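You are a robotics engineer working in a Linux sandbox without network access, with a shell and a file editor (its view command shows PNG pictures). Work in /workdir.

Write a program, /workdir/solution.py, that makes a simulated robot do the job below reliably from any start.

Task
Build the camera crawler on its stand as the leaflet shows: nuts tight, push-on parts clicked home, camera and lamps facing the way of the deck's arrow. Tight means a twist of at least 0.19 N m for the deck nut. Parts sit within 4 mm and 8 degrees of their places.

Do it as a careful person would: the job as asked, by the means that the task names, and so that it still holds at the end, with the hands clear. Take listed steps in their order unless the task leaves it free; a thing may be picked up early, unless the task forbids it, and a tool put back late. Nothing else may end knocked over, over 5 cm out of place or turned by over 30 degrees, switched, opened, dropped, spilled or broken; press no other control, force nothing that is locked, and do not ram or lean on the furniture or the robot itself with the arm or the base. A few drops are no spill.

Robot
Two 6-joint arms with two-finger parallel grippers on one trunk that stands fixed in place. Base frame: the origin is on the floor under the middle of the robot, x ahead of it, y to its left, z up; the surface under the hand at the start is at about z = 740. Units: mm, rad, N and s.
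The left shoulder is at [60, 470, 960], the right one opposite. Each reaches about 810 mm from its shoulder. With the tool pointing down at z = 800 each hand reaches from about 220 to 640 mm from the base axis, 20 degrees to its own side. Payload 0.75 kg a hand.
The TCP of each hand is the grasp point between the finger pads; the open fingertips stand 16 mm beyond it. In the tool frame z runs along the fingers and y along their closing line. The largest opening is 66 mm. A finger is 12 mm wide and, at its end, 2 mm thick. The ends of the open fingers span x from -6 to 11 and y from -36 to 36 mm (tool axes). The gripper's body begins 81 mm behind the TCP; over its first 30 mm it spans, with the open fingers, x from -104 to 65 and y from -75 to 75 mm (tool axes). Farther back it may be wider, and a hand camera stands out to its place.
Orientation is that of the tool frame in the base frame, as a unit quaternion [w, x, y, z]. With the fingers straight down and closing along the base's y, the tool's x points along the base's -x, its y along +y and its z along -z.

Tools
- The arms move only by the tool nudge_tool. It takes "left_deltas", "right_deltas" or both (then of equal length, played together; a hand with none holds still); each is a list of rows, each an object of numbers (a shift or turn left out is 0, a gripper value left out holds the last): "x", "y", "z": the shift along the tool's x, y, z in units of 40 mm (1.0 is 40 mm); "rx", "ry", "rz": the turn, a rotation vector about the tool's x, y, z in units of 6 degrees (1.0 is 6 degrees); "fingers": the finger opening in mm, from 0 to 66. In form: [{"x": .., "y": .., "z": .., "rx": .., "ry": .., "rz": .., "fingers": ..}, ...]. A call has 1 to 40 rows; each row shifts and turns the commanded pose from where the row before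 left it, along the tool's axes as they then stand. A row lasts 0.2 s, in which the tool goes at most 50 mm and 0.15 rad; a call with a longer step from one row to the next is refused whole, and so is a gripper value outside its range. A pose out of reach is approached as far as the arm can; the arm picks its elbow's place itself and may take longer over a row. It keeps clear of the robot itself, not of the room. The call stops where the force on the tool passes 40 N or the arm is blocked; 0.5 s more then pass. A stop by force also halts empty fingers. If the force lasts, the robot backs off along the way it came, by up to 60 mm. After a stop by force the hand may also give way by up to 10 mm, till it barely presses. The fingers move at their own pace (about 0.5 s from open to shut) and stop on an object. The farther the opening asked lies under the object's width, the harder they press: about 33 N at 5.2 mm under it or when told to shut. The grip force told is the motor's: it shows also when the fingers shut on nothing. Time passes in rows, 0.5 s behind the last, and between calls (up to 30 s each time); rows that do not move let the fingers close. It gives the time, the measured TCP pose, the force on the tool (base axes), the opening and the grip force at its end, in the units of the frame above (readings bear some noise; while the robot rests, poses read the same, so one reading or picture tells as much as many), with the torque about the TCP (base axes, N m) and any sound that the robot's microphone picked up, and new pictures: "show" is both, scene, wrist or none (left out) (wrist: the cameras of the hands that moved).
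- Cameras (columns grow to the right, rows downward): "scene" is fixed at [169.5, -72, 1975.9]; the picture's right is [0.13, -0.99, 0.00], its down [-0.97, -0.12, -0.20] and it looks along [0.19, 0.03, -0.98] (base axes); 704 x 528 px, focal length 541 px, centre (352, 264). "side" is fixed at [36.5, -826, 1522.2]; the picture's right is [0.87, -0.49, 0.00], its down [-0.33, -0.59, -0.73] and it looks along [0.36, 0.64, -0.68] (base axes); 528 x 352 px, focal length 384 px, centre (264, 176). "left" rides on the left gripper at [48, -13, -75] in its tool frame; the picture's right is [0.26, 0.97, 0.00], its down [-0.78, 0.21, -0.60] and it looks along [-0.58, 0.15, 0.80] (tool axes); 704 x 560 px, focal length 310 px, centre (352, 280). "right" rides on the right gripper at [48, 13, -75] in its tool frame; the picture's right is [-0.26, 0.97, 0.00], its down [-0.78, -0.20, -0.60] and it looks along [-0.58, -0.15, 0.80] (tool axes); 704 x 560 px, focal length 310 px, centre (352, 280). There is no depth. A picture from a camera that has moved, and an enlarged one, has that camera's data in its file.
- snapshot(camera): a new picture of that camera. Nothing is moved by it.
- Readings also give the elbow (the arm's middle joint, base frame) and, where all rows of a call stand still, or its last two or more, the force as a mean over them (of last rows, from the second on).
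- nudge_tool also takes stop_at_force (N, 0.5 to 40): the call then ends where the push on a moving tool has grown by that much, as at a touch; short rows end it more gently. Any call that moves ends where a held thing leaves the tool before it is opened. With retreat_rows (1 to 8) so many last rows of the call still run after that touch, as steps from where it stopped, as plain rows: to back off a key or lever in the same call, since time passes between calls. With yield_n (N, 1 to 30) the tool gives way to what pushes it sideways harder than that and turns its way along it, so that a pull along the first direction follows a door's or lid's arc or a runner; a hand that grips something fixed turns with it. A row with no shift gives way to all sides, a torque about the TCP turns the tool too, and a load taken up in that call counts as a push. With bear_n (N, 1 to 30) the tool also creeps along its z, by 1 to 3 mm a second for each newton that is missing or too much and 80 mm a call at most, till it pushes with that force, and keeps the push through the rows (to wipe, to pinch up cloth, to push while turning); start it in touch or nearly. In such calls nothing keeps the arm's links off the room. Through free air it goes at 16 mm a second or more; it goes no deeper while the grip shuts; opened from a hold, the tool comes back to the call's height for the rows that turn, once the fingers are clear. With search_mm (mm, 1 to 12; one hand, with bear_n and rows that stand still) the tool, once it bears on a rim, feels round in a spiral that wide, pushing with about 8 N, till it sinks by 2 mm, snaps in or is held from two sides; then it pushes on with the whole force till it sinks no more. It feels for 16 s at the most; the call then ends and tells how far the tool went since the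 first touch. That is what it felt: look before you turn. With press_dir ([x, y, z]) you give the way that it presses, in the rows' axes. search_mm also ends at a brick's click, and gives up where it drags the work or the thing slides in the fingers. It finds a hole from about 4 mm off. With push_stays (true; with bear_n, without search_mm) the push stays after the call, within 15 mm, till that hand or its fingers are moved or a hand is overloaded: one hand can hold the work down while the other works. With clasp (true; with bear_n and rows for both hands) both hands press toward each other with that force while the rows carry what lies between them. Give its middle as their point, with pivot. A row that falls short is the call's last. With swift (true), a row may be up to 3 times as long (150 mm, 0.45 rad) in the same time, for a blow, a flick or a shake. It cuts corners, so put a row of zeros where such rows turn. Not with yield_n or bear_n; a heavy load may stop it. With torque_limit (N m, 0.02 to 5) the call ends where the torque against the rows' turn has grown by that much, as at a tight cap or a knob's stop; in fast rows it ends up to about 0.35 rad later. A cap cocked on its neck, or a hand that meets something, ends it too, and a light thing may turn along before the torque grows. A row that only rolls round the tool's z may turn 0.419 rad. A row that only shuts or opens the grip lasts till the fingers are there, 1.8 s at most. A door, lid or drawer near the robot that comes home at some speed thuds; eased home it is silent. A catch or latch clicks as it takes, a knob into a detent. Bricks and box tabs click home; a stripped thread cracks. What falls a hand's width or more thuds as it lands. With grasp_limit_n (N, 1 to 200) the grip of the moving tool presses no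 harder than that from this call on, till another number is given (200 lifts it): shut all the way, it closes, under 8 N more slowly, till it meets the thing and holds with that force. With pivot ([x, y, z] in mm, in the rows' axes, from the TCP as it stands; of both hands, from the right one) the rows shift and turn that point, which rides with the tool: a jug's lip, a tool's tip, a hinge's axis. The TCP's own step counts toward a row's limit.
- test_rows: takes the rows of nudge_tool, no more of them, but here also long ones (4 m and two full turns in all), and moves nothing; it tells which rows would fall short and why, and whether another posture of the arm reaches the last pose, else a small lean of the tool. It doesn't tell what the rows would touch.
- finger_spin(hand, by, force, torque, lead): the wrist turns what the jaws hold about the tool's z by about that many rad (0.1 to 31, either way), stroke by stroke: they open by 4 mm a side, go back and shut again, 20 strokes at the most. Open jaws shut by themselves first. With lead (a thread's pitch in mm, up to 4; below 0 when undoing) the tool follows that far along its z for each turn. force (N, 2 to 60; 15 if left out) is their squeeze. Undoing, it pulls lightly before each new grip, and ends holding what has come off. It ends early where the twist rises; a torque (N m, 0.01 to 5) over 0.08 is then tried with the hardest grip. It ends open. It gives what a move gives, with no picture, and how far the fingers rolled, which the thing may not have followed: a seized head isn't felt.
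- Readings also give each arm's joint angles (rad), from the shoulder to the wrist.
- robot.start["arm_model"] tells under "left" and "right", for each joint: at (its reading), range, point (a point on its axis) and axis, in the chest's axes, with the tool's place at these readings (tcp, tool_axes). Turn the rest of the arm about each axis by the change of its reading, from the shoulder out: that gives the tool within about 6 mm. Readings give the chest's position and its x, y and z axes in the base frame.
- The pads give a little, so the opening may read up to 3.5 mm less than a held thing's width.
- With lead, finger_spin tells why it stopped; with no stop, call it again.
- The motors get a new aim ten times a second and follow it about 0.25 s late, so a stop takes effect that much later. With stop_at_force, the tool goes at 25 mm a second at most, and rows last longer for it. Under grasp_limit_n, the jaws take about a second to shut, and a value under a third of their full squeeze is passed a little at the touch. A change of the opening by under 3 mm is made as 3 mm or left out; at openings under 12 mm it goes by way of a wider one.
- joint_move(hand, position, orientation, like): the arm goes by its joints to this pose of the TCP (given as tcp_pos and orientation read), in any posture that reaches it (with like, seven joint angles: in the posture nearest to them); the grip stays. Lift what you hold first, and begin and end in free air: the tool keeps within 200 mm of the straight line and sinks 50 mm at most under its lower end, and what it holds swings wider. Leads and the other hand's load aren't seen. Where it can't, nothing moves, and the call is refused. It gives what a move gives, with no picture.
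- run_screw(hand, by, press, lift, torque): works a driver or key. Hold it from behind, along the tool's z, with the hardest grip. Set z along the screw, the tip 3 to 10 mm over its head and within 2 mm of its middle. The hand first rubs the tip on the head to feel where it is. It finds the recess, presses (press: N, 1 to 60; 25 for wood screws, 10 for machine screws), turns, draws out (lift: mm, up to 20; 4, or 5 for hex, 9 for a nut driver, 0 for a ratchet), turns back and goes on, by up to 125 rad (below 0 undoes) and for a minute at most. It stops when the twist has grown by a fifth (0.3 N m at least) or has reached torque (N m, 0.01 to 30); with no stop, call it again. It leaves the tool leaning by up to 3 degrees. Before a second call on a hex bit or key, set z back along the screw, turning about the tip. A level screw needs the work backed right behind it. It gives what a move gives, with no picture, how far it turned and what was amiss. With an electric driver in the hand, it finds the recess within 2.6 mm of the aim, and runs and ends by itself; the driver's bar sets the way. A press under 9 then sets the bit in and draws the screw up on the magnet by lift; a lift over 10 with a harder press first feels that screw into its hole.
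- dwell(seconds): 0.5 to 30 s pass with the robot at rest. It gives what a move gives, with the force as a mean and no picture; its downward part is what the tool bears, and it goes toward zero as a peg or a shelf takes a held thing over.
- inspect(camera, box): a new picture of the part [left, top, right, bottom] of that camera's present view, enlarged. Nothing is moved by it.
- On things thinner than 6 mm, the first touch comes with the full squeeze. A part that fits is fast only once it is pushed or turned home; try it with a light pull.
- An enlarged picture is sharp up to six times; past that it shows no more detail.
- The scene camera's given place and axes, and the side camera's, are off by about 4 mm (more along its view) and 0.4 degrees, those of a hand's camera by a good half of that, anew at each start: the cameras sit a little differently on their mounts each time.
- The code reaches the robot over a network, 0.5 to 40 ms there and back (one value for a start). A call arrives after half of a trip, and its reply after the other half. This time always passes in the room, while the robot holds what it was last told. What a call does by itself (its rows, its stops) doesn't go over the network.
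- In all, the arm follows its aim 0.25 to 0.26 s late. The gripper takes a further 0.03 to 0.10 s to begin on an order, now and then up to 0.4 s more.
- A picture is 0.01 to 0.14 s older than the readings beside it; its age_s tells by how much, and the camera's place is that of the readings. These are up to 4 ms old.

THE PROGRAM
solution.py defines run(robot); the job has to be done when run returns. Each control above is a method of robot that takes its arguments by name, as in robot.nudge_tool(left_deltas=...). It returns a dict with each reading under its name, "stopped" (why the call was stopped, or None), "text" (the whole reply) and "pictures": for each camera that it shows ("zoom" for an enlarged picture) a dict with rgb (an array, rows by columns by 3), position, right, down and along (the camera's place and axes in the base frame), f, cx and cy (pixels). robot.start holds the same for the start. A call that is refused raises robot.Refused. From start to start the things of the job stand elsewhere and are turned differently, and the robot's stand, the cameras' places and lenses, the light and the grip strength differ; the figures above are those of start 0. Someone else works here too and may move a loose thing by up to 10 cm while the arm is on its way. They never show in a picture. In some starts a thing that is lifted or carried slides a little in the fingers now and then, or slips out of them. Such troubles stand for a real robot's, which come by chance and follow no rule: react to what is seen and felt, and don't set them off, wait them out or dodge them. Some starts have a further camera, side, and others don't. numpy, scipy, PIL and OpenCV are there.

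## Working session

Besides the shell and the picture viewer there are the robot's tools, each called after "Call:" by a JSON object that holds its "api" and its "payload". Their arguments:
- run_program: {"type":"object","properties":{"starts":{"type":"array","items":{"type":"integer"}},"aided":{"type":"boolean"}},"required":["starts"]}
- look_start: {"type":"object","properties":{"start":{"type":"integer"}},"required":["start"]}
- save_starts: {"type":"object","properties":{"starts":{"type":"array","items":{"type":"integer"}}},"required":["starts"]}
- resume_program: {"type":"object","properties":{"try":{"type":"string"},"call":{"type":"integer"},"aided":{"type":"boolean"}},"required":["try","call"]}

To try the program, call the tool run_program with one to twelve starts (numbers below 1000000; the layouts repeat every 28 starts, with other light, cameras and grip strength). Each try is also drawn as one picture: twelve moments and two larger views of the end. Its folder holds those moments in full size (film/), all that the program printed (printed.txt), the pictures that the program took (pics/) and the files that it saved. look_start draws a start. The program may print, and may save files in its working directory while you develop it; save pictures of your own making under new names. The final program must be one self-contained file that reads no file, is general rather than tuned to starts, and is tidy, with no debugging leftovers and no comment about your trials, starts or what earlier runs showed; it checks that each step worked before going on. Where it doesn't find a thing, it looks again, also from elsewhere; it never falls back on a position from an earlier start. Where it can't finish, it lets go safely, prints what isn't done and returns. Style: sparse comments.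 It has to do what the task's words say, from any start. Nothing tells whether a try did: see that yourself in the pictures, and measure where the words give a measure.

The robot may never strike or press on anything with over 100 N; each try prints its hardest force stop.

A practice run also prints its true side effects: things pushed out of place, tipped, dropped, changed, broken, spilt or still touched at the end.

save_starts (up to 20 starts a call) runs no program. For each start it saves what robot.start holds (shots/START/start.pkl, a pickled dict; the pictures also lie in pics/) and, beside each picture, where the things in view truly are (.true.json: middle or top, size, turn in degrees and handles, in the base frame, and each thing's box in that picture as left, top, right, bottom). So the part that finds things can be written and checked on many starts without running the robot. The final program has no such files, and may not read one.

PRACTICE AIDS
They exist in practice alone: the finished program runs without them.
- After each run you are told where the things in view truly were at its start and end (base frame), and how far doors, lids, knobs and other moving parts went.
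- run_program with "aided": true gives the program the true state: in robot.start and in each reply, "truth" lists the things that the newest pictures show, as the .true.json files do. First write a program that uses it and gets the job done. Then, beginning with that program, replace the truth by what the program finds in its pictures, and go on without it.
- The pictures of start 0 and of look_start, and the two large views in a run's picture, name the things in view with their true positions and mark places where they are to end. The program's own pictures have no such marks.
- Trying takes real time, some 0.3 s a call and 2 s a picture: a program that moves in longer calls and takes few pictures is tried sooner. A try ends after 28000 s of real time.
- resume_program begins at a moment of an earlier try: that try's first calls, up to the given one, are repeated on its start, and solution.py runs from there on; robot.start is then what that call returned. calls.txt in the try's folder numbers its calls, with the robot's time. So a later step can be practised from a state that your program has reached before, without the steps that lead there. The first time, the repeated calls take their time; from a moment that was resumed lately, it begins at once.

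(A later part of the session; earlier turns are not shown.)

View /workdir/pics/m.png

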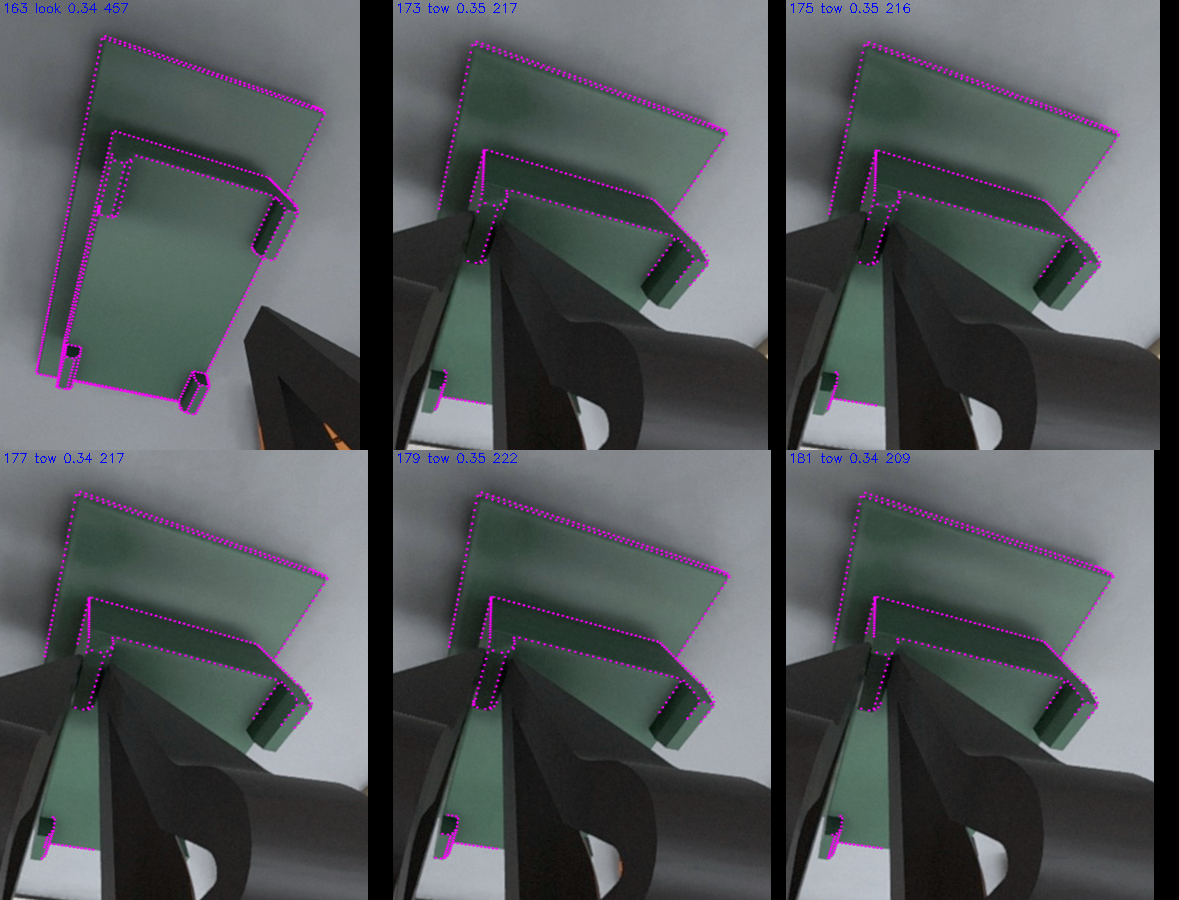

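```bash
cd /workdir/dev; wc -l p*.py; pgrep -af free; cat p8_job.py
```

```text
   221 p1_geom.py
   291 p2_vision.py
    54 p3_kin.py
   184 p4_parts.py
   269 p5_arm.py
   322 p6_find.py
   484 p7_plan.py
   715 p8_job.py
   142 pm.py
  2682 total
6 [kworker/R-kvfree_rcu_reclaim]
38 [kworker/R-bpf_arena_free]


# ---------------------------------------------------------------- the job

TIGHT = 0.27
PATIENCE = 8
CUBE = np.array(list(itertools.product(BOTH, repeat=3)), float)


def parked(side):
    p = np.array([70, 210.0 * SIDES[side], 1050])
    out = p - shoulder(side)
    return frame(p, rot(EZ * np.arctan2(out[1], out[0])) @ rot(EY * np.pi))


def viewpoints(arm, terrain, point, distances):
    """Tool poses with the point in good view of the hand's camera, and their costs."""
    out = point - shoulder(arm.side)
    poses = np.array([frame(point, rot(EZ * np.arctan2(out[1], out[0]))) @ turn(EY, 180 - tilt) @ turn(EX, lean) @ S
                      @ shift(0.24 * d - 48, 0, 75 - 0.97 * d)
                      for tilt in range(-15, 76, 15) for lean in (-20, 0, 20) for S in spins(45) for d in distances])
    room = terrain.room(spread_out(poses, np.vstack([finger_points(WIDEST)[::4], BODY])), 18)
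    costs = np.where(room > 25, strain(arm, poses), np.inf)
    return poses[np.isfinite(costs)], costs[np.isfinite(costs)]


def pinched(hand, T, mm, degrees):
    """Information on a held thing's pose T, known so well about the pads in the hand's axes."""
    A = np.kron(np.eye(2), hand[:3, :3].T) @ np.block([[np.eye(3), -skew(apply(hand, PAD) - T[:3, 3])], [np.zeros((3, 3)), np.eye(3)]])
    return A.T @ spread(mm, degrees) @ A


class Eyes(Bench):
    """Keeps the bench's picture of the table up to date."""

    def __init__(self, robot):
        super().__init__([Arm(robot, side) for side in SIDES])
        self.robot, self.scene_error, self.ghosts = robot, np.eye(4), []

    def park(self, arm):
        if arm.miss(parked(arm.side)) > 40:
            arm.follow(clear_path(arm, Terrain(self.things(arm.load)), parked(arm.side), arm.opening))

    def travel(self, arm, T, opening=None):
        for other in self.arms:
            if other is not arm:
                self.park(other)
        arm.follow(clear_path(arm, Terrain(self.things(arm.load)), T, opening or 0), opening=opening)

    def enlarged(self, camera, whole, zoom):
        """The camera's view of the table, put together from enlarged pictures."""
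        uv = whole.pixels(np.array([(x, y, TABLE) for x, y in grid(range(240, 801, 20), range(-620, 861, 20))]))
        uv, size, tiles = uv[((uv > 0) & (uv < whole.size)).all(1)], whole.size / zoom, []
        lo, hi = uv.min(0), np.maximum(uv.max(0), uv.min(0) + size)
        for corner in grid(*(np.linspace(a, b - s, int(np.ceil((b - a) / s))) for a, b, s in zip(lo, hi, size))):
            corner = np.minimum(corner, whole.size - size)
            if ((uv > corner) & (uv < corner + size)).all(1).sum() > 10:
                box = [float(x) for x in np.r_[corner, corner + size]]
                tiles.append(View.of(self.robot.inspect(camera=camera, box=box)["pictures"]["zoom"]))
        view = mosaic(whole, tiles)
        view.hidden = whole.hidden
        return view

    def overview(self):
        for arm in self.arms:
            self.park(arm)
        picture = self.robot.snapshot(camera="scene")["pictures"]["scene"]
        view = self.enlarged("scene", View.of(picture, white_balance(View.of(picture))), 3)
        view.T = view.T @ self.scene_error
        return view

    def close_views(self):
        """Views from the hands, down on the places where things were last missed and then on the rest of the table."""
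        for point in self.ghosts[:-3:-1] + [np.array([x, y, TABLE]) for y in (-150, 150, -450, 450, 700) for x in (380, 600)]:
            choices = []
            for arm in self.arms:
                poses, costs = viewpoints(arm, Terrain(self.things()), point, (260, 320))
                costs = costs - 12 * unit((poses @ arm.mount)[:, :3, 3] - point)[:, 2] + 5 * (poses @ arm.mount)[:, 2, 2]
                choices += [(cost, arm, pose) for cost, pose in zip(costs, poses)]
            if choices:
                _, arm, pose = min(choices, key=lambda c: c[0])
                self.travel(arm, pose, WIDEST)
                yield self.enlarged(arm.side, arm.picture(), 2)

    def around(self, view, thing):
        near = [t for t in self.things(thing) if t.kind not in FIXTURES
                and norm(t.middle - thing.middle) < t.shape.reach + thing.shape.reach + 80]
        return [(t.shape, t.T) for t in near] + view.hidden

    def stays(self, view, thing):
        found = seek(view, thing.shape, thing.T, spread(3, 2), self.around(view, thing), 4)
        trace("fit", "stays", view, thing, found)  #D
        return found.score > (0.5 if thing.kind is NUT else 0.35) and norm(gap(found.T, thing.T) * (1, 1, 1, 40, 40, 40)) < 6

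    def search(self, view, ghosts=()):
        """Look in the view for all that is missing."""
        finder = Finder(view, self.things(), ghosts)
        for again in (False, True):
            for kind in KINDS:
                for thing in finder.find(kind, self.missing(kind)) if self.missing(kind) > 0 else ():
                    thing.vote(view)
                    self.loose.append(thing)
            if again or not self.seats:
                break
            finder.reopen()
        trace("survey", view, self)  #D
        return finder

    def follow_crawler(self, view):
        """Find the crawler again, if it was moved."""
        base = [s for s in self.seats if s.filled and s.kind in (CHASSIS, DECK)][-1]
        if not self.stays(view, base):
            riders = [t for t in self.things(base) if t.on_stand is not None]

            def tried(T, turns):
                others = [(t.shape, T @ inv(base.T) @ t.T) for t in riders]
                return seek(view.shrunk(2), base.shape, T, spread((30, 30, 0.3), (0.2, 0.2, 15)), others, 22, turns)

            rough = max((tried(shift(x, y) @ base.T, (0, -10, 10)) for x, y in grid(*[range(-90, 91, 30)] * 2)), key=lambda f: f.score)
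            found = tried(rough.T, (0,))
            trace("fit", "crawler", view, base, found)  #D
            if found.score > 0.35 and found.score > 1.2 * tried(base.T, (0,)).score:
                self.move_crawler(found.T @ inv(base.on_stand))

    def survey(self):
        """Find with the scene camera whatever is not where it was; gives its view."""
        view, building = self.overview(), any(s.filled for s in self.seats)
        if building:
            self.follow_crawler(view)
        self.loose = [t for t in self.loose if t.kind in FIXTURES or t.kind is STAND and building or self.stays(view, t)]
        if self.missing(STAND):
            self.station, self.seats, self.tow = None, [], None
        finder = self.search(view, self.ghosts[-4:])
        if self.ground is None:
            self.ground = finder.ground()
        return view

    def look_about(self, kinds):
        """Look from the hands for things of these kinds, as long as any are missing."""
        views = self.close_views()
        while any(map(self.missing, kinds)) and (view := next(views, None)):
            self.search(view)

    def calibrate(self, scene):
        """Look at the large things from many sides and work out how the arms and cameras truly stand."""
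        big = [t for t in self.loose if t.kind in (STAND, RACK, BOARD, CHASSIS, DECK)]
        flat = [t for t in big if t.kind in (STAND, RACK, BOARD)]
        prior, eye = spread(25, 6), scene.T

        def sight(arm, view, thing, mm):
            view.T = arm.camera(view.joints) if arm else eye
            view.hidden = [(finger_shape(WIDEST), view.T @ inv(arm.mount))] if arm else []
            small = view.shrunk(thing.shape.reach / 200 / view.grain(thing.middle))
            found = seek(small, thing.shape, thing.T, prior, self.around(view, thing), mm, *[(-5, 0, 5), (-15, 0, 15)] * (mm > 20))
            trace("fit", "calib", view, thing, found)  #D
            return [sighting(arm, view, thing, found, prior)] if found.score > 0.3 and found.count > 60 else []

        overhead, sightings, shots = [s for t in big for s in sight(None, scene, t, 4)], [], []
        for arm in self.arms:
            own = sorted((t for t in big if t.kind is not STAND), key=lambda t: -SIDES[arm.side] * t.middle[1])
            own = [t for t in own if t.kind is not BOARD and (t.kind is RACK) == (arm.side == "right")] or own[:1]
            taken, views = [], []
            for target in [self.stand, own[0], own[-1], self.stand, own[0], own[-1], self.stand]:
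                for distances in ((220, 280), (340, 400), (480, 560)):
                    poses, costs = viewpoints(arm, Terrain(self.things()), target.middle, np.add(distances, target.shape.reach - 100))
                    if len(poses) > 12:
                        break
                if len(poses):
                    q = inverse(arm.side, poses) * (1, 1, 1, 1, 1, 0.5)
                    i = np.argmax(np.min([np.linalg.norm(q - p, axis=1) for p in taken] or [0 * costs], 0) - 0.5 * costs)
                    taken.append(q[i])
                    self.travel(arm, poses[i], WIDEST)
                    views.append(arm.picture())
            gains = [g for g in map(white_balance, views) if (g != 1).any()]
            arm.gains = np.median(gains, axis=0) if gains else arm.gains
            views = [view.tinted(arm.gains) for view in views]
            arm.find_fingers(views)
            for n, view in enumerate(views):
                seen = [t for t in big if view.shows(t.middle, 40) and view.grain(t.middle) < 2]
                shots += [(arm, view, t) for t in seen]
                sightings += [s for t in seen for s in sight(arm, view, t, 40 if n < 3 else 15)]
                if n in (2, len(views) - 1):
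                    calibrate(self.arms, overhead + sightings, flat)
        sightings = [s for shot in shots for s in sight(*shot, 5)]
        for arm in self.arms:
            if sum(s.arm is arm for s in sightings) < 4:
                raise Trouble(f"the {arm.side} hand's camera could not be calibrated")
        self.scene_error = calibrate(self.arms, overhead + sightings, flat)
        for thing in self.loose:
            if thing not in big:
                T = eye @ self.scene_error @ inv(eye) @ thing.T
                thing.T = next(S for S in (settled(thing.kind, T, self.terrain_of_fixtures(), eye[:3, 3]), T) if S is not None)

    def picture(self, arm, thing, mm):
        if arm.load:
            arm.load.T = arm.pose @ arm.hold
        return arm.picture((apply(thing.T, thing.shape.corners.reshape(-1, 1, 3)) + CUBE * mm).reshape(-1, 3))

    def look(self, arm, thing, mm=12):
        """Measure a loose thing with the hand's camera; tells whether it is there."""
        view = self.picture(arm, thing, mm + 4)
        others = self.around(view, thing)
        found = seek(view, thing.shape, thing.T, spread((mm, mm, 5), 8), others, mm, (0, -12, 12) if mm > 8 else (0,))
        T = settled(thing.kind, found.T, self.terrain_of_fixtures(), view.T[:3, 3])
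        if T is not None:
            level = fit([view], thing.shape, T, spread((3, 3, 0.4), (0.5, 0.5, 5)), others, (6, 3))
            found = level if level.score > 0.85 * found.score else found
        trace("fit", "look", view, thing, found)  #D
        if found.score < 0.3 or found.count < 15:
            return False
        thing.T = found.T
        thing.vote(view, others)
        return True

    def make_sure(self, arm, thing):
        """Look from other sides until it is plain where the thing's label or lens is."""
        for _ in range(2):
            if thing.sure:
                break
            poses, costs = viewpoints(arm, Terrain(self.things()), thing.middle, (170, 230, 300))
            if not len(poses):
                break
            sights = unit((poses @ arm.mount)[:, :3, 3] - thing.middle)
            rivals = np.array(lookalikes(thing.kind, thing.T))[np.argsort(-thing.votes)[:2]]
            facing = np.minimum(sights @ (rivals[:, :3, :3] @ MARKS[thing.kind].normal).T, 0.55).max(1)
            if facing.max() < 0.2:
                break
            self.travel(arm, poses[np.argmax(facing - 0.03 * costs)], WIDEST)
            self.look(arm, thing, 6)

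    def look_in_hand(self, arm, mm, pivots=(0,)):
        """Measure how the thing sits in the fingers; if it looks amiss, search farther."""
        thing = arm.load
        view = self.picture(arm, thing, mm + 2 + max(pivots) * DEG * thing.shape.reach)
        T, others = view.hand @ arm.hold, self.around(view, thing)
        round_grip = thing.kind in (NUT, ANTENNA, BAR)
        prior = pinched(view.hand, T, (mm, 0.4, mm), (2 * mm, 2 * mm, 2 * mm) if round_grip else (1.2, 2 * mm, 1.2))
        fits = [seek(view, thing.shape, view.hand @ frame(PAD) @ turn(EY, a) @ frame(-PAD) @ arm.hold, prior, others, mm) for a in pivots]
        found = max(zip(fits, pivots), key=lambda f: f[0].score * (1 - 0.003 * abs(f[1])))[0]
        trace("fit", "held", view, thing, found, gap(arm.hold, inv(view.hand) @ found.T))  #D
        if found.score < 0.7 * arm.plainness and mm < 9:
            return self.look_in_hand(arm, 9, (0, -10, 10, -22, 22))
        if found.score > 0.25:
            thing.T, arm.plainness = found.T, found.score
            thing.vote(view, others)
            arm.hold = inv(view.hand) @ thing.T

    def look_at_crawler(self, arm, base, mm):
        view = self.picture(arm, base, mm)
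        view = view.shrunk(0.25 / view.grain(base.middle))
        others = self.around(view, self.stand if base is self.station else base)
        on_stand = np.eye(4) if base.on_stand is None else base.on_stand
        level = frame((*base.T[:2, 3], TABLE + on_stand[2, 3])) @ turn(EZ, heading(base.T))
        found = seek(view, base.shape, level, spread((mm, mm, 0.4), (0.2, 0.2, mm / 2)), others, mm)
        trace("fit", "base", view, base, found, gap(level, found.T))  #D
        if found.score > 0.3 and found.count > 25:
            self.move_crawler(found.T @ inv(on_stand))
        return found.score > 0.3 and found.count > 25

    def vantage(self, thing, taken=()):
        """The arm and pose with the best slanting view of the thing, away from the lines of sight that were taken."""
        terrain, choices = Terrain(self.things()), []
        for arm in self.arms:
            poses, costs = viewpoints(arm, terrain, thing.middle, np.add((110, 160, 260), thing.shape.reach))
            eyes = poses @ arm.mount
            sights = unit(eyes[:, :3, 3] - thing.middle)
            costs = 0.5 * costs + 12 * (sights[:, 2] - 0.75) ** 2 + np.linalg.norm(eyes[:, :3, 3] - thing.middle, axis=1) / 100
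            costs += np.linalg.norm(poses[:, :3, 3] - arm.pose[:3, 3], axis=1) / 200 + sum(4 * (sights @ s > 0.85) for s in taken)
            for _ in range(min(6, len(costs))):
                i = costs.argmin()
                view = View(arm.lens.rgb, arm.lens.f, *arm.lens.centre, eyes[i])
< truncated lines 285-414 >
...he stand to its station by one of its tabs."""
        stand, tab = self.stand, self.tow[0]
        before = stand.T
        leg = best_tow(self.arms, Terrain(self.things(stand)), self.stand_way(), tab)
        if leg is None:
            raise Trouble("the stand can't be got at")
        arm, grip, path = leg
        self.travel(arm, self.over(arm, path[0], 60), WIDEST)
        if not self.look(arm, stand):
            raise Trouble("the stand is not where it was")
        hold, width = inv(before) @ path[0], STAND.widths[grip]
        self.pinch(arm, stand.T @ hold, width + 22, width)
        bias = arm.bias
        try:
            for _ in range(2 * len(path) + 4):
                way = towing_way(stand.T, tab, apply(path[-1], PAD)[:2])
                if norm(way[-1, :3, 3] - way[0, :3, 3]) < 5:
                    break
                arm.line(way[1] @ hold if len(way) < 3 else way[2] @ hold)
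                stand.T = towed(stand.T, tab, apply(arm.pose, PAD)[None, :2])[0]
                trace("drag", gap(stand.T @ hold, arm.pose), arm.force, arm.width)  #D
                if arm.width < width - 4.5 or not self.look_at_stand(arm, tab):
                    raise Trouble("the stand's tab slipped out")
        finally:
            arm.bias = bias
            arm.line(arm.pose, free=False)
            arm.grip(width + 22)
            arm.line(frame(25 * way_up(arm.pose)) @ arm.pose)
        self.travel(arm, self.over(arm, stand.T @ hold, 60), WIDEST)
        if not self.look(arm, stand):
            raise Trouble("the stand was lost from view")
        if norm(apply(stand.T, tab)[:2] - self.tow[1]) < 15:
            self.tow = None
            self.plan_for(STAND.twin_near(stand.T, self.station.T))

    def look_at_stand(self, arm, tab):
        stand, view = self.stand, arm.picture()
        pin = apply(stand.T, tab)
        found = max((fit([view.shrunk(2)], STAND.shape, stand.T, spread((6, 6, 0.5), (0.3, 0.3, 8)), self.around(view, stand),
                         start=frame(pin) @ turn(EZ, a) @ frame(-pin) @ stand.T) for a in (0, -4, 4, -8, 8)), key=lambda f: f.score)
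        trace("fit", "tow", view, stand, found)  #D
        if found.score > 0.25:
            stand.T = found.T
        return found.score > 0.25

    def set_up(self):
        view = self.survey()
        if self.missing(STAND) or self.missing(RACK) + self.missing(BOARD) > 1:
            raise Trouble("the stand and the kit can't be found")
        self.calibrate(view)
        self.calibrated = True

    def put_aside(self, part, seats, away_from=None):
        """Lay the part ready for one of the seats; tells whether there was a way."""
        for _ in range(7):
            if self.way_aside(part, seats, away_from) is None:
                break
            route = self.take(part, lambda: self.way_aside(part, seats, away_from))
            self.lay(route.pick.arm, route.put.part)
            trace("checkpoint", self)  #D
            if route.relays == 1:
                return True
        return False

    def unblock(self, part):
        return any([self.put_aside(t, self.empty_seats(t.kind), part) for t in self.blockers(part)])

    def lay_out(self):
        """Lay the misplaced parts ready; one that can't be got at may come free when the others are moved."""
        waiting = [(part, seat) for part, seat in self.misplaced() if not self.put_aside(part, [seat])]
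        for part, seat in waiting:
            if not self.tow or self.in_the_way(part, 0):
                self.unblock(part)
            self.put_aside(part, [seat])

    def place_stand(self):
        if self.station is None:
            self.look_about(KINDS[3:])
            T, self.tow = best_station(self)
            self.plan_for(T)
            self.laid_out = False
        elif not self.laid_out:
            self.lay_out()
            self.laid_out = True
        else:
            self.drag()
            self.laid_out = bool(self.tow)

    def insert(self, arm, seat, twin):
        """Put the held part on its seat, as far as it goes in the fingers, and let go."""
        def goal(height, aside=(0, 0)):
            return seat.T @ shift(*aside, height) @ twin @ inv(arm.hold)

        def place():
            return (inv(seat.T) @ arm.pose @ arm.hold)[:3, 3] - twin[:3, 3]

        def tell(what):  #D
            trace("say", what, seat.kind.name, mmdeg(gap(seat.T @ twin, arm.pose @ arm.hold)), "F", arm.force, "w", arm.width, f"t {R.clock:.0f}")  #D

        floor = min(HELD_ABOVE.get(seat.kind, 0), seat.depth - 5.5)
        arm.snapped, self.target = False, seat
        self.travel(arm, self.over(arm, goal(seat.depth + 10), 25, round(arm.width)))
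        self.check_hold(arm, 4)
        self.look_at_crawler(arm, seat.base, 6)
        arm.line(raised(arm, goal(seat.depth + 10), 25))
        for aside in ((0, 0), (0, 0), (2, 0), (-2, 0), (0, 2), (0, -2)):
            arm.reach(goal(seat.depth + 8), 1.0, 2)
            self.check_hold(arm, 2)
            self.look_at_crawler(arm, seat.base, 2)
            trace("relative", arm.load, seat)  #D
            arm.reach(goal(seat.depth + 3.5, aside), 0.5, 4, (arm.hold @ inv(twin))[:3, 3])
            trace("hover", self, seat, twin)  #D
            tell("hover")  #D
            while place()[2] > floor + 2:
                wanted = max(min(place()[2] - 5, seat.depth - 4), floor - 1)
                arm.line(goal(wanted, aside), free=False)
                tell(f"down {wanted:.0f}")  #D
                if place()[2] > max(wanted + 2.5, floor + 2):
                    arm.feel(8 if seat.kind in (BUMPER, BAR) else 12, 4)
                    tell("felt")  #D
                    break
            self.look_in_hand(arm, 3, (0, -7, 7, -15, 15))
            tell("seen")  #D
            if arm.snapped or place()[2] < max(floor + 2.5, seat.depth - 5) and norm(place()[:2]) < 4.5:
                break
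            arm.line(shift(z=seat.depth + 8 - place()[2]) @ arm.pose)
        else:
            raise Trouble(f"the {seat.kind.name} does not go on")
        if seat.push_on and not arm.snapped:
            tip = arm.hold[:3, 3]
            arm.press(25, tip, apply(goal(-5), tip)[2])
        part = arm.load
        self.let_go(arm)
        self.loose.remove(part)
        seat.filled, seat.fast, self.target = True, arm.snapped, None

    def handiest(self, tools, opening):
        """The arm and the one of these tool poses that suit each other best."""
        terrain, options = Terrain(self.things()), []
        for arm in self.arms:
            costs = strain(arm, tools, 30) + (arm.miss(parked(arm.side)) < 40)
            options += [(cost + crowding(terrain, tool, opening), arm, tool) for cost, tool in zip(costs, tools) if np.isfinite(cost)]
        cost, arm, tool = min(options, key=lambda o: o[0], default=(np.inf, None, None))
        if not np.isfinite(cost):
            raise Trouble("neither hand can get there")
        return arm, tool

    def pat(self, seat, off):
        """Press the part down with the fingertips; off is its pose over the seat."""
        opening, poses = PRESSES[seat.kind]
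        top = apply(poses[0], TIP)
        lift = max(apply(seat.T @ off, seat.shape.skin)[:, 2].max() - apply(seat.T, seat.shape.skin)[:, 2].max(), 0) + 8
        arm, tool = self.handiest(shift(z=lift) @ (seat.T @ seat.kind.twins[:24 if seat.kind in (NUT, ANTENNA) else 1, None] @ poses).reshape(-1, 4, 4), opening)
        self.travel(arm, raised(arm, tool, 25), opening)
        arm.reach(tool, 1.0, 3, TIP)
        arm.snapped = False
        arm.press(25 if seat.push_on else 5 if seat.kind is BUMPER else 9, TIP, apply(seat.T, top)[2] - 5)
        self.withdraw(arm)
        seat.fast = seat.fast or arm.snapped

    def tighten(self, seat):
        """Screw the nut down stroke by stroke, till its twist has grown enough."""
        tools = shift(z=6) @ seat.T @ np.array(spins(90)) @ shift(z=18 + PAD[2]) @ turn(EY, 180)
        arm, tool = self.handiest(shift(z=25) @ tools, 34)
        centre, drags = tool[:3, 3] - 25 * EZ, []
        self.travel(arm, tool, 34)
        try:
            for stroke in range(12):
                start = arm.solve(frame(centre - min(0.86 * stroke, 6) * EZ, tool[:3, :3]))
                start[5] = -2.75
                arm.follow([np.r_[arm.q[:5], start[5]]])
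                arm.reach(forward(arm.side, start), 0.7, 3, PAD * EZ)
                arm.grip(0)
                if not 20 < arm.width < 27:
                    raise Trouble("the nut is not between the fingers")
                places, near = [arm.pose[:3, 3]], False
                while arm.q[5] < 2.65:
                    twist = arm.roll(0.05 if near else min(1.38, 2.75 - arm.q[5]), torque_limit=0.4 if near else 0.12)
                    rise = twist - np.median(drags or [min(twist, 0.15)])
                    trace("say", "roll", arm.q[5], twist, rise, arm.width, gap(forward(arm.side, start), arm.pose)[:3], arm.reply["stopped"] is not None)  #D
                    if rise > TIGHT:
                        seat.fast = True
                        return
                    near = rise > 0.08 or bool(arm.reply["stopped"])
                    if not near:
                        drags.append(twist)
                        places.append(arm.pose[:3, 3])
                if len(places) == 5:
                    centre[:2] = np.mean(places, 0)[:2]
                arm.follow([arm.q], free=False)
                arm.grip(34)
        finally:
            arm.follow([arm.q], free=False)
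            arm.grip(34)
            self.withdraw(arm)

    def finish(self, seat):
        """See that the part on this seat is home and fast; else it is loose again."""
        off = None
        for attempt in range(4):
            if not seat.fast:
                off = self.look_at_seat(seat)
            trace("truth", seat)  #D
            home = off is not None and off[2, 3] < 2.5 and angle(off[:3, 2], EZ) < 4.5 and norm(off[:2, 3]) < 3.5
            if seat.fast or home and not seat.push_on and seat.kind is not NUT:
                seat.done = True
                return
            if off is None or attempt == 3:
                break
            if seat.kind is NUT and off[2, 3] < 9:
                self.tighten(seat)
            else:
                self.pat(seat, off)
            trace("checkpoint", self)  #D
        seat.filled = False
        if off is None:
            self.ghosts.append(seat.middle + 100 * EZ)
        else:
            self.loose.append(Thing(seat.kind, seat.T @ off))
        raise Trouble(f"the {seat.kind.name} is not home")

    def fit_next(self, kind):
        self.look_about([kind])
        pairs = self.pairs(kind, self.things())
        if not pairs:
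            raise Trouble(f"a {kind.name} can't be found")
        part, seat, route = pairs[0]
        if cost_of(route) > RELAY and self.unblock(part):
            return
        route = self.take(part, lambda: self.routes([part], [seat], self.things())[0][0])
        if route.relays:
            self.lay(route.pick.arm, route.put.part)
        else:
            self.insert(route.pick.arm, seat, inv(seat.entry) @ route.put.part)

    def advance(self):
        """Do the next thing that is due."""
        if not self.calibrated:
            return self.set_up()
        if self.station is None or self.tow or not self.laid_out:
            return self.place_stand()
        seat = next(s for s in self.seats if not s.done)
        waiting = [s for s in self.seats if s.filled and not s.done]
        strays = [t for t in self.parts if t.kind is not seat.kind and self.in_the_way(t, 0)]
        if waiting:
            self.finish(waiting[0])
        elif not strays or not self.put_aside(strays[0], self.empty_seats(strays[0].kind)):
            self.fit_next(seat.kind)

    def place_for(self, arm):
        """Where the held thing can be laid down as it is held; best where it came from."""
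        thing, terrain = arm.load, Terrain(self.things(arm.load))
        places = free_places(self.arms, thing.kind, Terrain(self.things(thing) + self.seats), self.ground)
        back = [] if self.in_the_way(Thing(thing.kind, arm.pick.part), 0) else lookalikes(thing.kind, arm.pick.part)
        parts = np.concatenate([np.reshape(back, (-1, 4, 4)), (np.reshape(places, (-1, 1, 4, 4)) @ thing.kind.twins).reshape(-1, 4, 4)])
        tools = parts @ inv(arm.hold)
        costs = strain(arm, tools, 30) + 3 * (np.arange(len(parts)) >= len(back))
        for i in np.argsort(costs)[:np.isfinite(costs).sum()]:
            if crowding(terrain, tools[i], arm.width + 8) < 4:
                return parts[i]
        T = arm.pick.tool @ arm.hold
        return shift(z=-terrain.room(apply(T, thing.shape.skin))) @ T

    def empty_hands(self):
        """Put down what is held and get the hands clear."""
        for arm in self.arms:
            if arm.load and not arm.holding:
                self.loose.remove(arm.load)
                arm.load.T, thing, arm.load = arm.pose @ arm.hold, arm.load, None
                if self.target and norm((thing.middle - self.target.middle)[:2]) < 20:
                    self.target.filled = True
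            if arm.load:
                arm.line(raised(arm, arm.pose, 30))
                self.look_in_hand(arm, 6)
                self.lay(arm, self.place_for(arm))
            elif arm.miss(parked(arm.side)) > 40:
                arm.grip(min(arm.width + 8, WIDEST))
                self.withdraw(arm)
        self.target = None

    def doubt(self):
        """Have the parts that merely lie on their seats, and aren't covered, looked at again."""
        covered = any(s.filled and s.kind is DECK for s in self.seats)
        for seat in self.seats:
            if seat.kind in (BUMPER, BAR) or seat.kind in (WHEEL, BATTERY) and not covered:
                seat.done = False

    def build(self):
        failures, most, troubled, checked = 0, 0, False, False
        for _ in range(160):
            done = sum(s.done for s in self.seats)
            if done > most:
                failures, most = 0, done
            if self.seats and done == len(self.seats):
                if checked:
                    return
                checked = True
                self.doubt()
            try:
                if troubled:
                    self.empty_hands()
                    self.survey()
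                troubled = False
                self.advance()
                trace("checkpoint", self)  #D
            except (Trouble, self.robot.Refused) as trouble:
                trace("trouble", trouble)  #D
                failures, troubled = failures + 1, True
                if failures > PATIENCE:
                    raise
                if self.last_hold:
                    self.shunned[self.last_hold[0]][self.last_hold[1]] += 2
                if failures % 4 == 3:
                    self.doubt()
        raise Trouble("it takes too many steps")
```

```bash
cd /workdir/dev; sed -n 283,416p p8_job.py
```

```text
            arm, pose, sight = self.vantage(seat, sights)
            sights.append(sight)
            self.travel(arm, pose, WIDEST)
            self.look_at_crawler(arm, seat.base, 4)
            view = self.picture(arm, seat, seat.depth)
            others, fits = self.around(view, seat), []
            for height in np.linspace(0, seat.depth, 4):
                tilts = [turn(axis, a) for axis in (EX, EY) for a in (-12, 12) if 0 < height < seat.depth]
                for S in [np.eye(4)] + tilts:
                    T = seat.T @ shift(z=height)
                    fits.append(seek(view, seat.shape, T @ S, spread((1.2, 1.2, 4), (5, 5, 2) if height else 2), others, 3))
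                if fits[0].score > 0.6:
                    break
            found = max(fits, key=lambda f: f.score * (1.1 if f is fits[0] else 1) * (f.count > 15))
            trace("fit", "seated", view, seat, found, gap(seat.T, found.T))  #D
            best = max(best, found._replace(T=inv(seat.T) @ found.T), key=lambda f: f.score)
        return best.T


class Job(Eyes):
    calibrated = laid_out = False
    target = last_hold = None

    def over(self, arm, tool, least, opening=WIDEST):
        """A pose well above the tool pose, with a good view of what is there."""
        tool = tool @ shift(z=-20)
        points = apply(tool, np.vstack([finger_points(opening), BODY]))
        return raised(arm, tool, max(least, 12 - Terrain(self.things(arm.load)).room(points, 6)))

    def approach(self, thing, plan):
        """Bring a hand over the thing and measure it, till the plan holds; gives the route and the tool's pose for the grip."""
        for attempt in range(5):
            route = plan()
            if route is None:
                break
            arm, before = route.pick.arm, thing.T
            self.travel(arm, self.over(arm, route.pick.tool, 25 + thing.shape.reach / 2), WIDEST)
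            if not self.look(arm, thing):
                self.loose.remove(thing)
                self.ghosts.append(thing.middle)
                raise Trouble(f"the {thing.kind.name} is not where it was")
            step = thing.T @ inv(before)
            if not thing.sure and not attempt:
                self.make_sure(arm, thing)
            elif norm(gap(before, thing.T) * (1, 1, 1, 50, 50, 50)) < 5:
                part, tool = step @ route.pick.part, step @ route.pick.tool
                cost, opening = access(Terrain(self.things(thing)), thing.kind, route.pick.grip, part, tool)
                if np.isfinite(cost + strain(arm, tool)):
                    return route, route.pick._replace(part=part, tool=tool), opening
        raise Trouble(f"the {thing.kind.name} can't be got at")

    def pinch(self, arm, tool, opening, width):
        up = way_up(tool)
        height = (arm.pose[:3, 3] - tool[:3, 3]) @ up
        arm.line(raised(arm, frame(30 * up) @ tool, max(height - 30, 0)), opening=opening)
        arm.reach(frame(30 * up) @ tool, 1.0, 3)
        for height in (18, 8, 0):
            for _ in range(2):
                arm.line(frame(height * up) @ tool)
                if (arm.pose[:3, 3] - tool[:3, 3]) @ up < height + 3.5:
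                    break
            else:
                raise Trouble("the fingers met something")
        arm.reach(tool, 1.0, 1)
        arm.grip(0)
        trace("pinch", arm.width, width, gap(tool, arm.pose))  #D
        if not width - 4.5 < arm.width < width + 3:
            raise Trouble("the grip missed")

    def take(self, thing, plan):
        route, pick, opening = self.approach(thing, plan)
        arm, kind = pick.arm, thing.kind
        self.last_hold = kind, pick.hold
        self.pinch(arm, pick.tool, opening, kind.widths[pick.grip])
        arm.load, arm.pick, arm.hold, arm.plainness = thing, pick, inv(kind.grips[pick.grip]), 0.45
        arm.line(frame(30 * way_up(pick.tool)) @ pick.tool)
        arm.line(raised(arm, arm.pose, 25))
        self.check_hold(arm, 4)
        return route

    def check_hold(self, arm, mm):
        if not arm.holding:
            raise Trouble(f"the {arm.load.kind.name} slipped out")
        self.look_in_hand(arm, mm)
        if norm(rotvec(arm.hold @ arm.load.kind.grips[arm.pick.grip])) > 1.2:
            raise Trouble(f"the {arm.load.kind.name} is held the wrong way round")

    def let_go(self, arm):
        thing, tool = arm.load, arm.pose
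        thing.T = tool @ arm.hold
        opening = access(Terrain(self.things(thing)), thing.kind, arm.pick.grip, thing.T, tool, True)[1]
        arm.grip(opening)
        arm.load = None
        self.withdraw(arm)

    def withdraw(self, arm):
        tool = arm.pose
        for height in (6, 30):
            arm.line(frame(height * way_up(tool)) @ tool)
        arm.line(raised(arm, arm.pose, 20))
        arm.anchor()

    def lay(self, arm, T):
        thing = arm.load
        self.travel(arm, raised(arm, T @ inv(arm.hold), 30))
        if not arm.holding:
            raise Trouble(f"the {thing.kind.name} slipped out")
        self.look_in_hand(arm, 3)

        def goal(height):
            return shift(z=height) @ T @ inv(arm.hold)

        arm.reach(goal(8), 1.5, 2)
        arm.line(goal(-0.5), free=False)
        self.let_go(arm)
        thing.T = T

    def drag(self):
        """Tow the stand to its station by one of its tabs."""
        stand, tab = self.stand, self.tow[0]
        before = stand.T
        leg = best_tow(self.arms, Terrain(self.things(stand)), self.stand_way(), tab)
        if leg is None:
            raise Trouble("the stand can't be got at")
        arm, grip, path = leg
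        self.travel(arm, self.over(arm, path[0], 60), WIDEST)
        if not self.look(arm, stand):
            raise Trouble("the stand is not where it was")
        hold, width = inv(before) @ path[0], STAND.widths[grip]
        self.pinch(arm, stand.T @ hold, width + 22, width)
        bias = arm.bias
        try:
            for _ in range(2 * len(path) + 4):
                way = towing_way(stand.T, tab, apply(path[-1], PAD)[:2])
```

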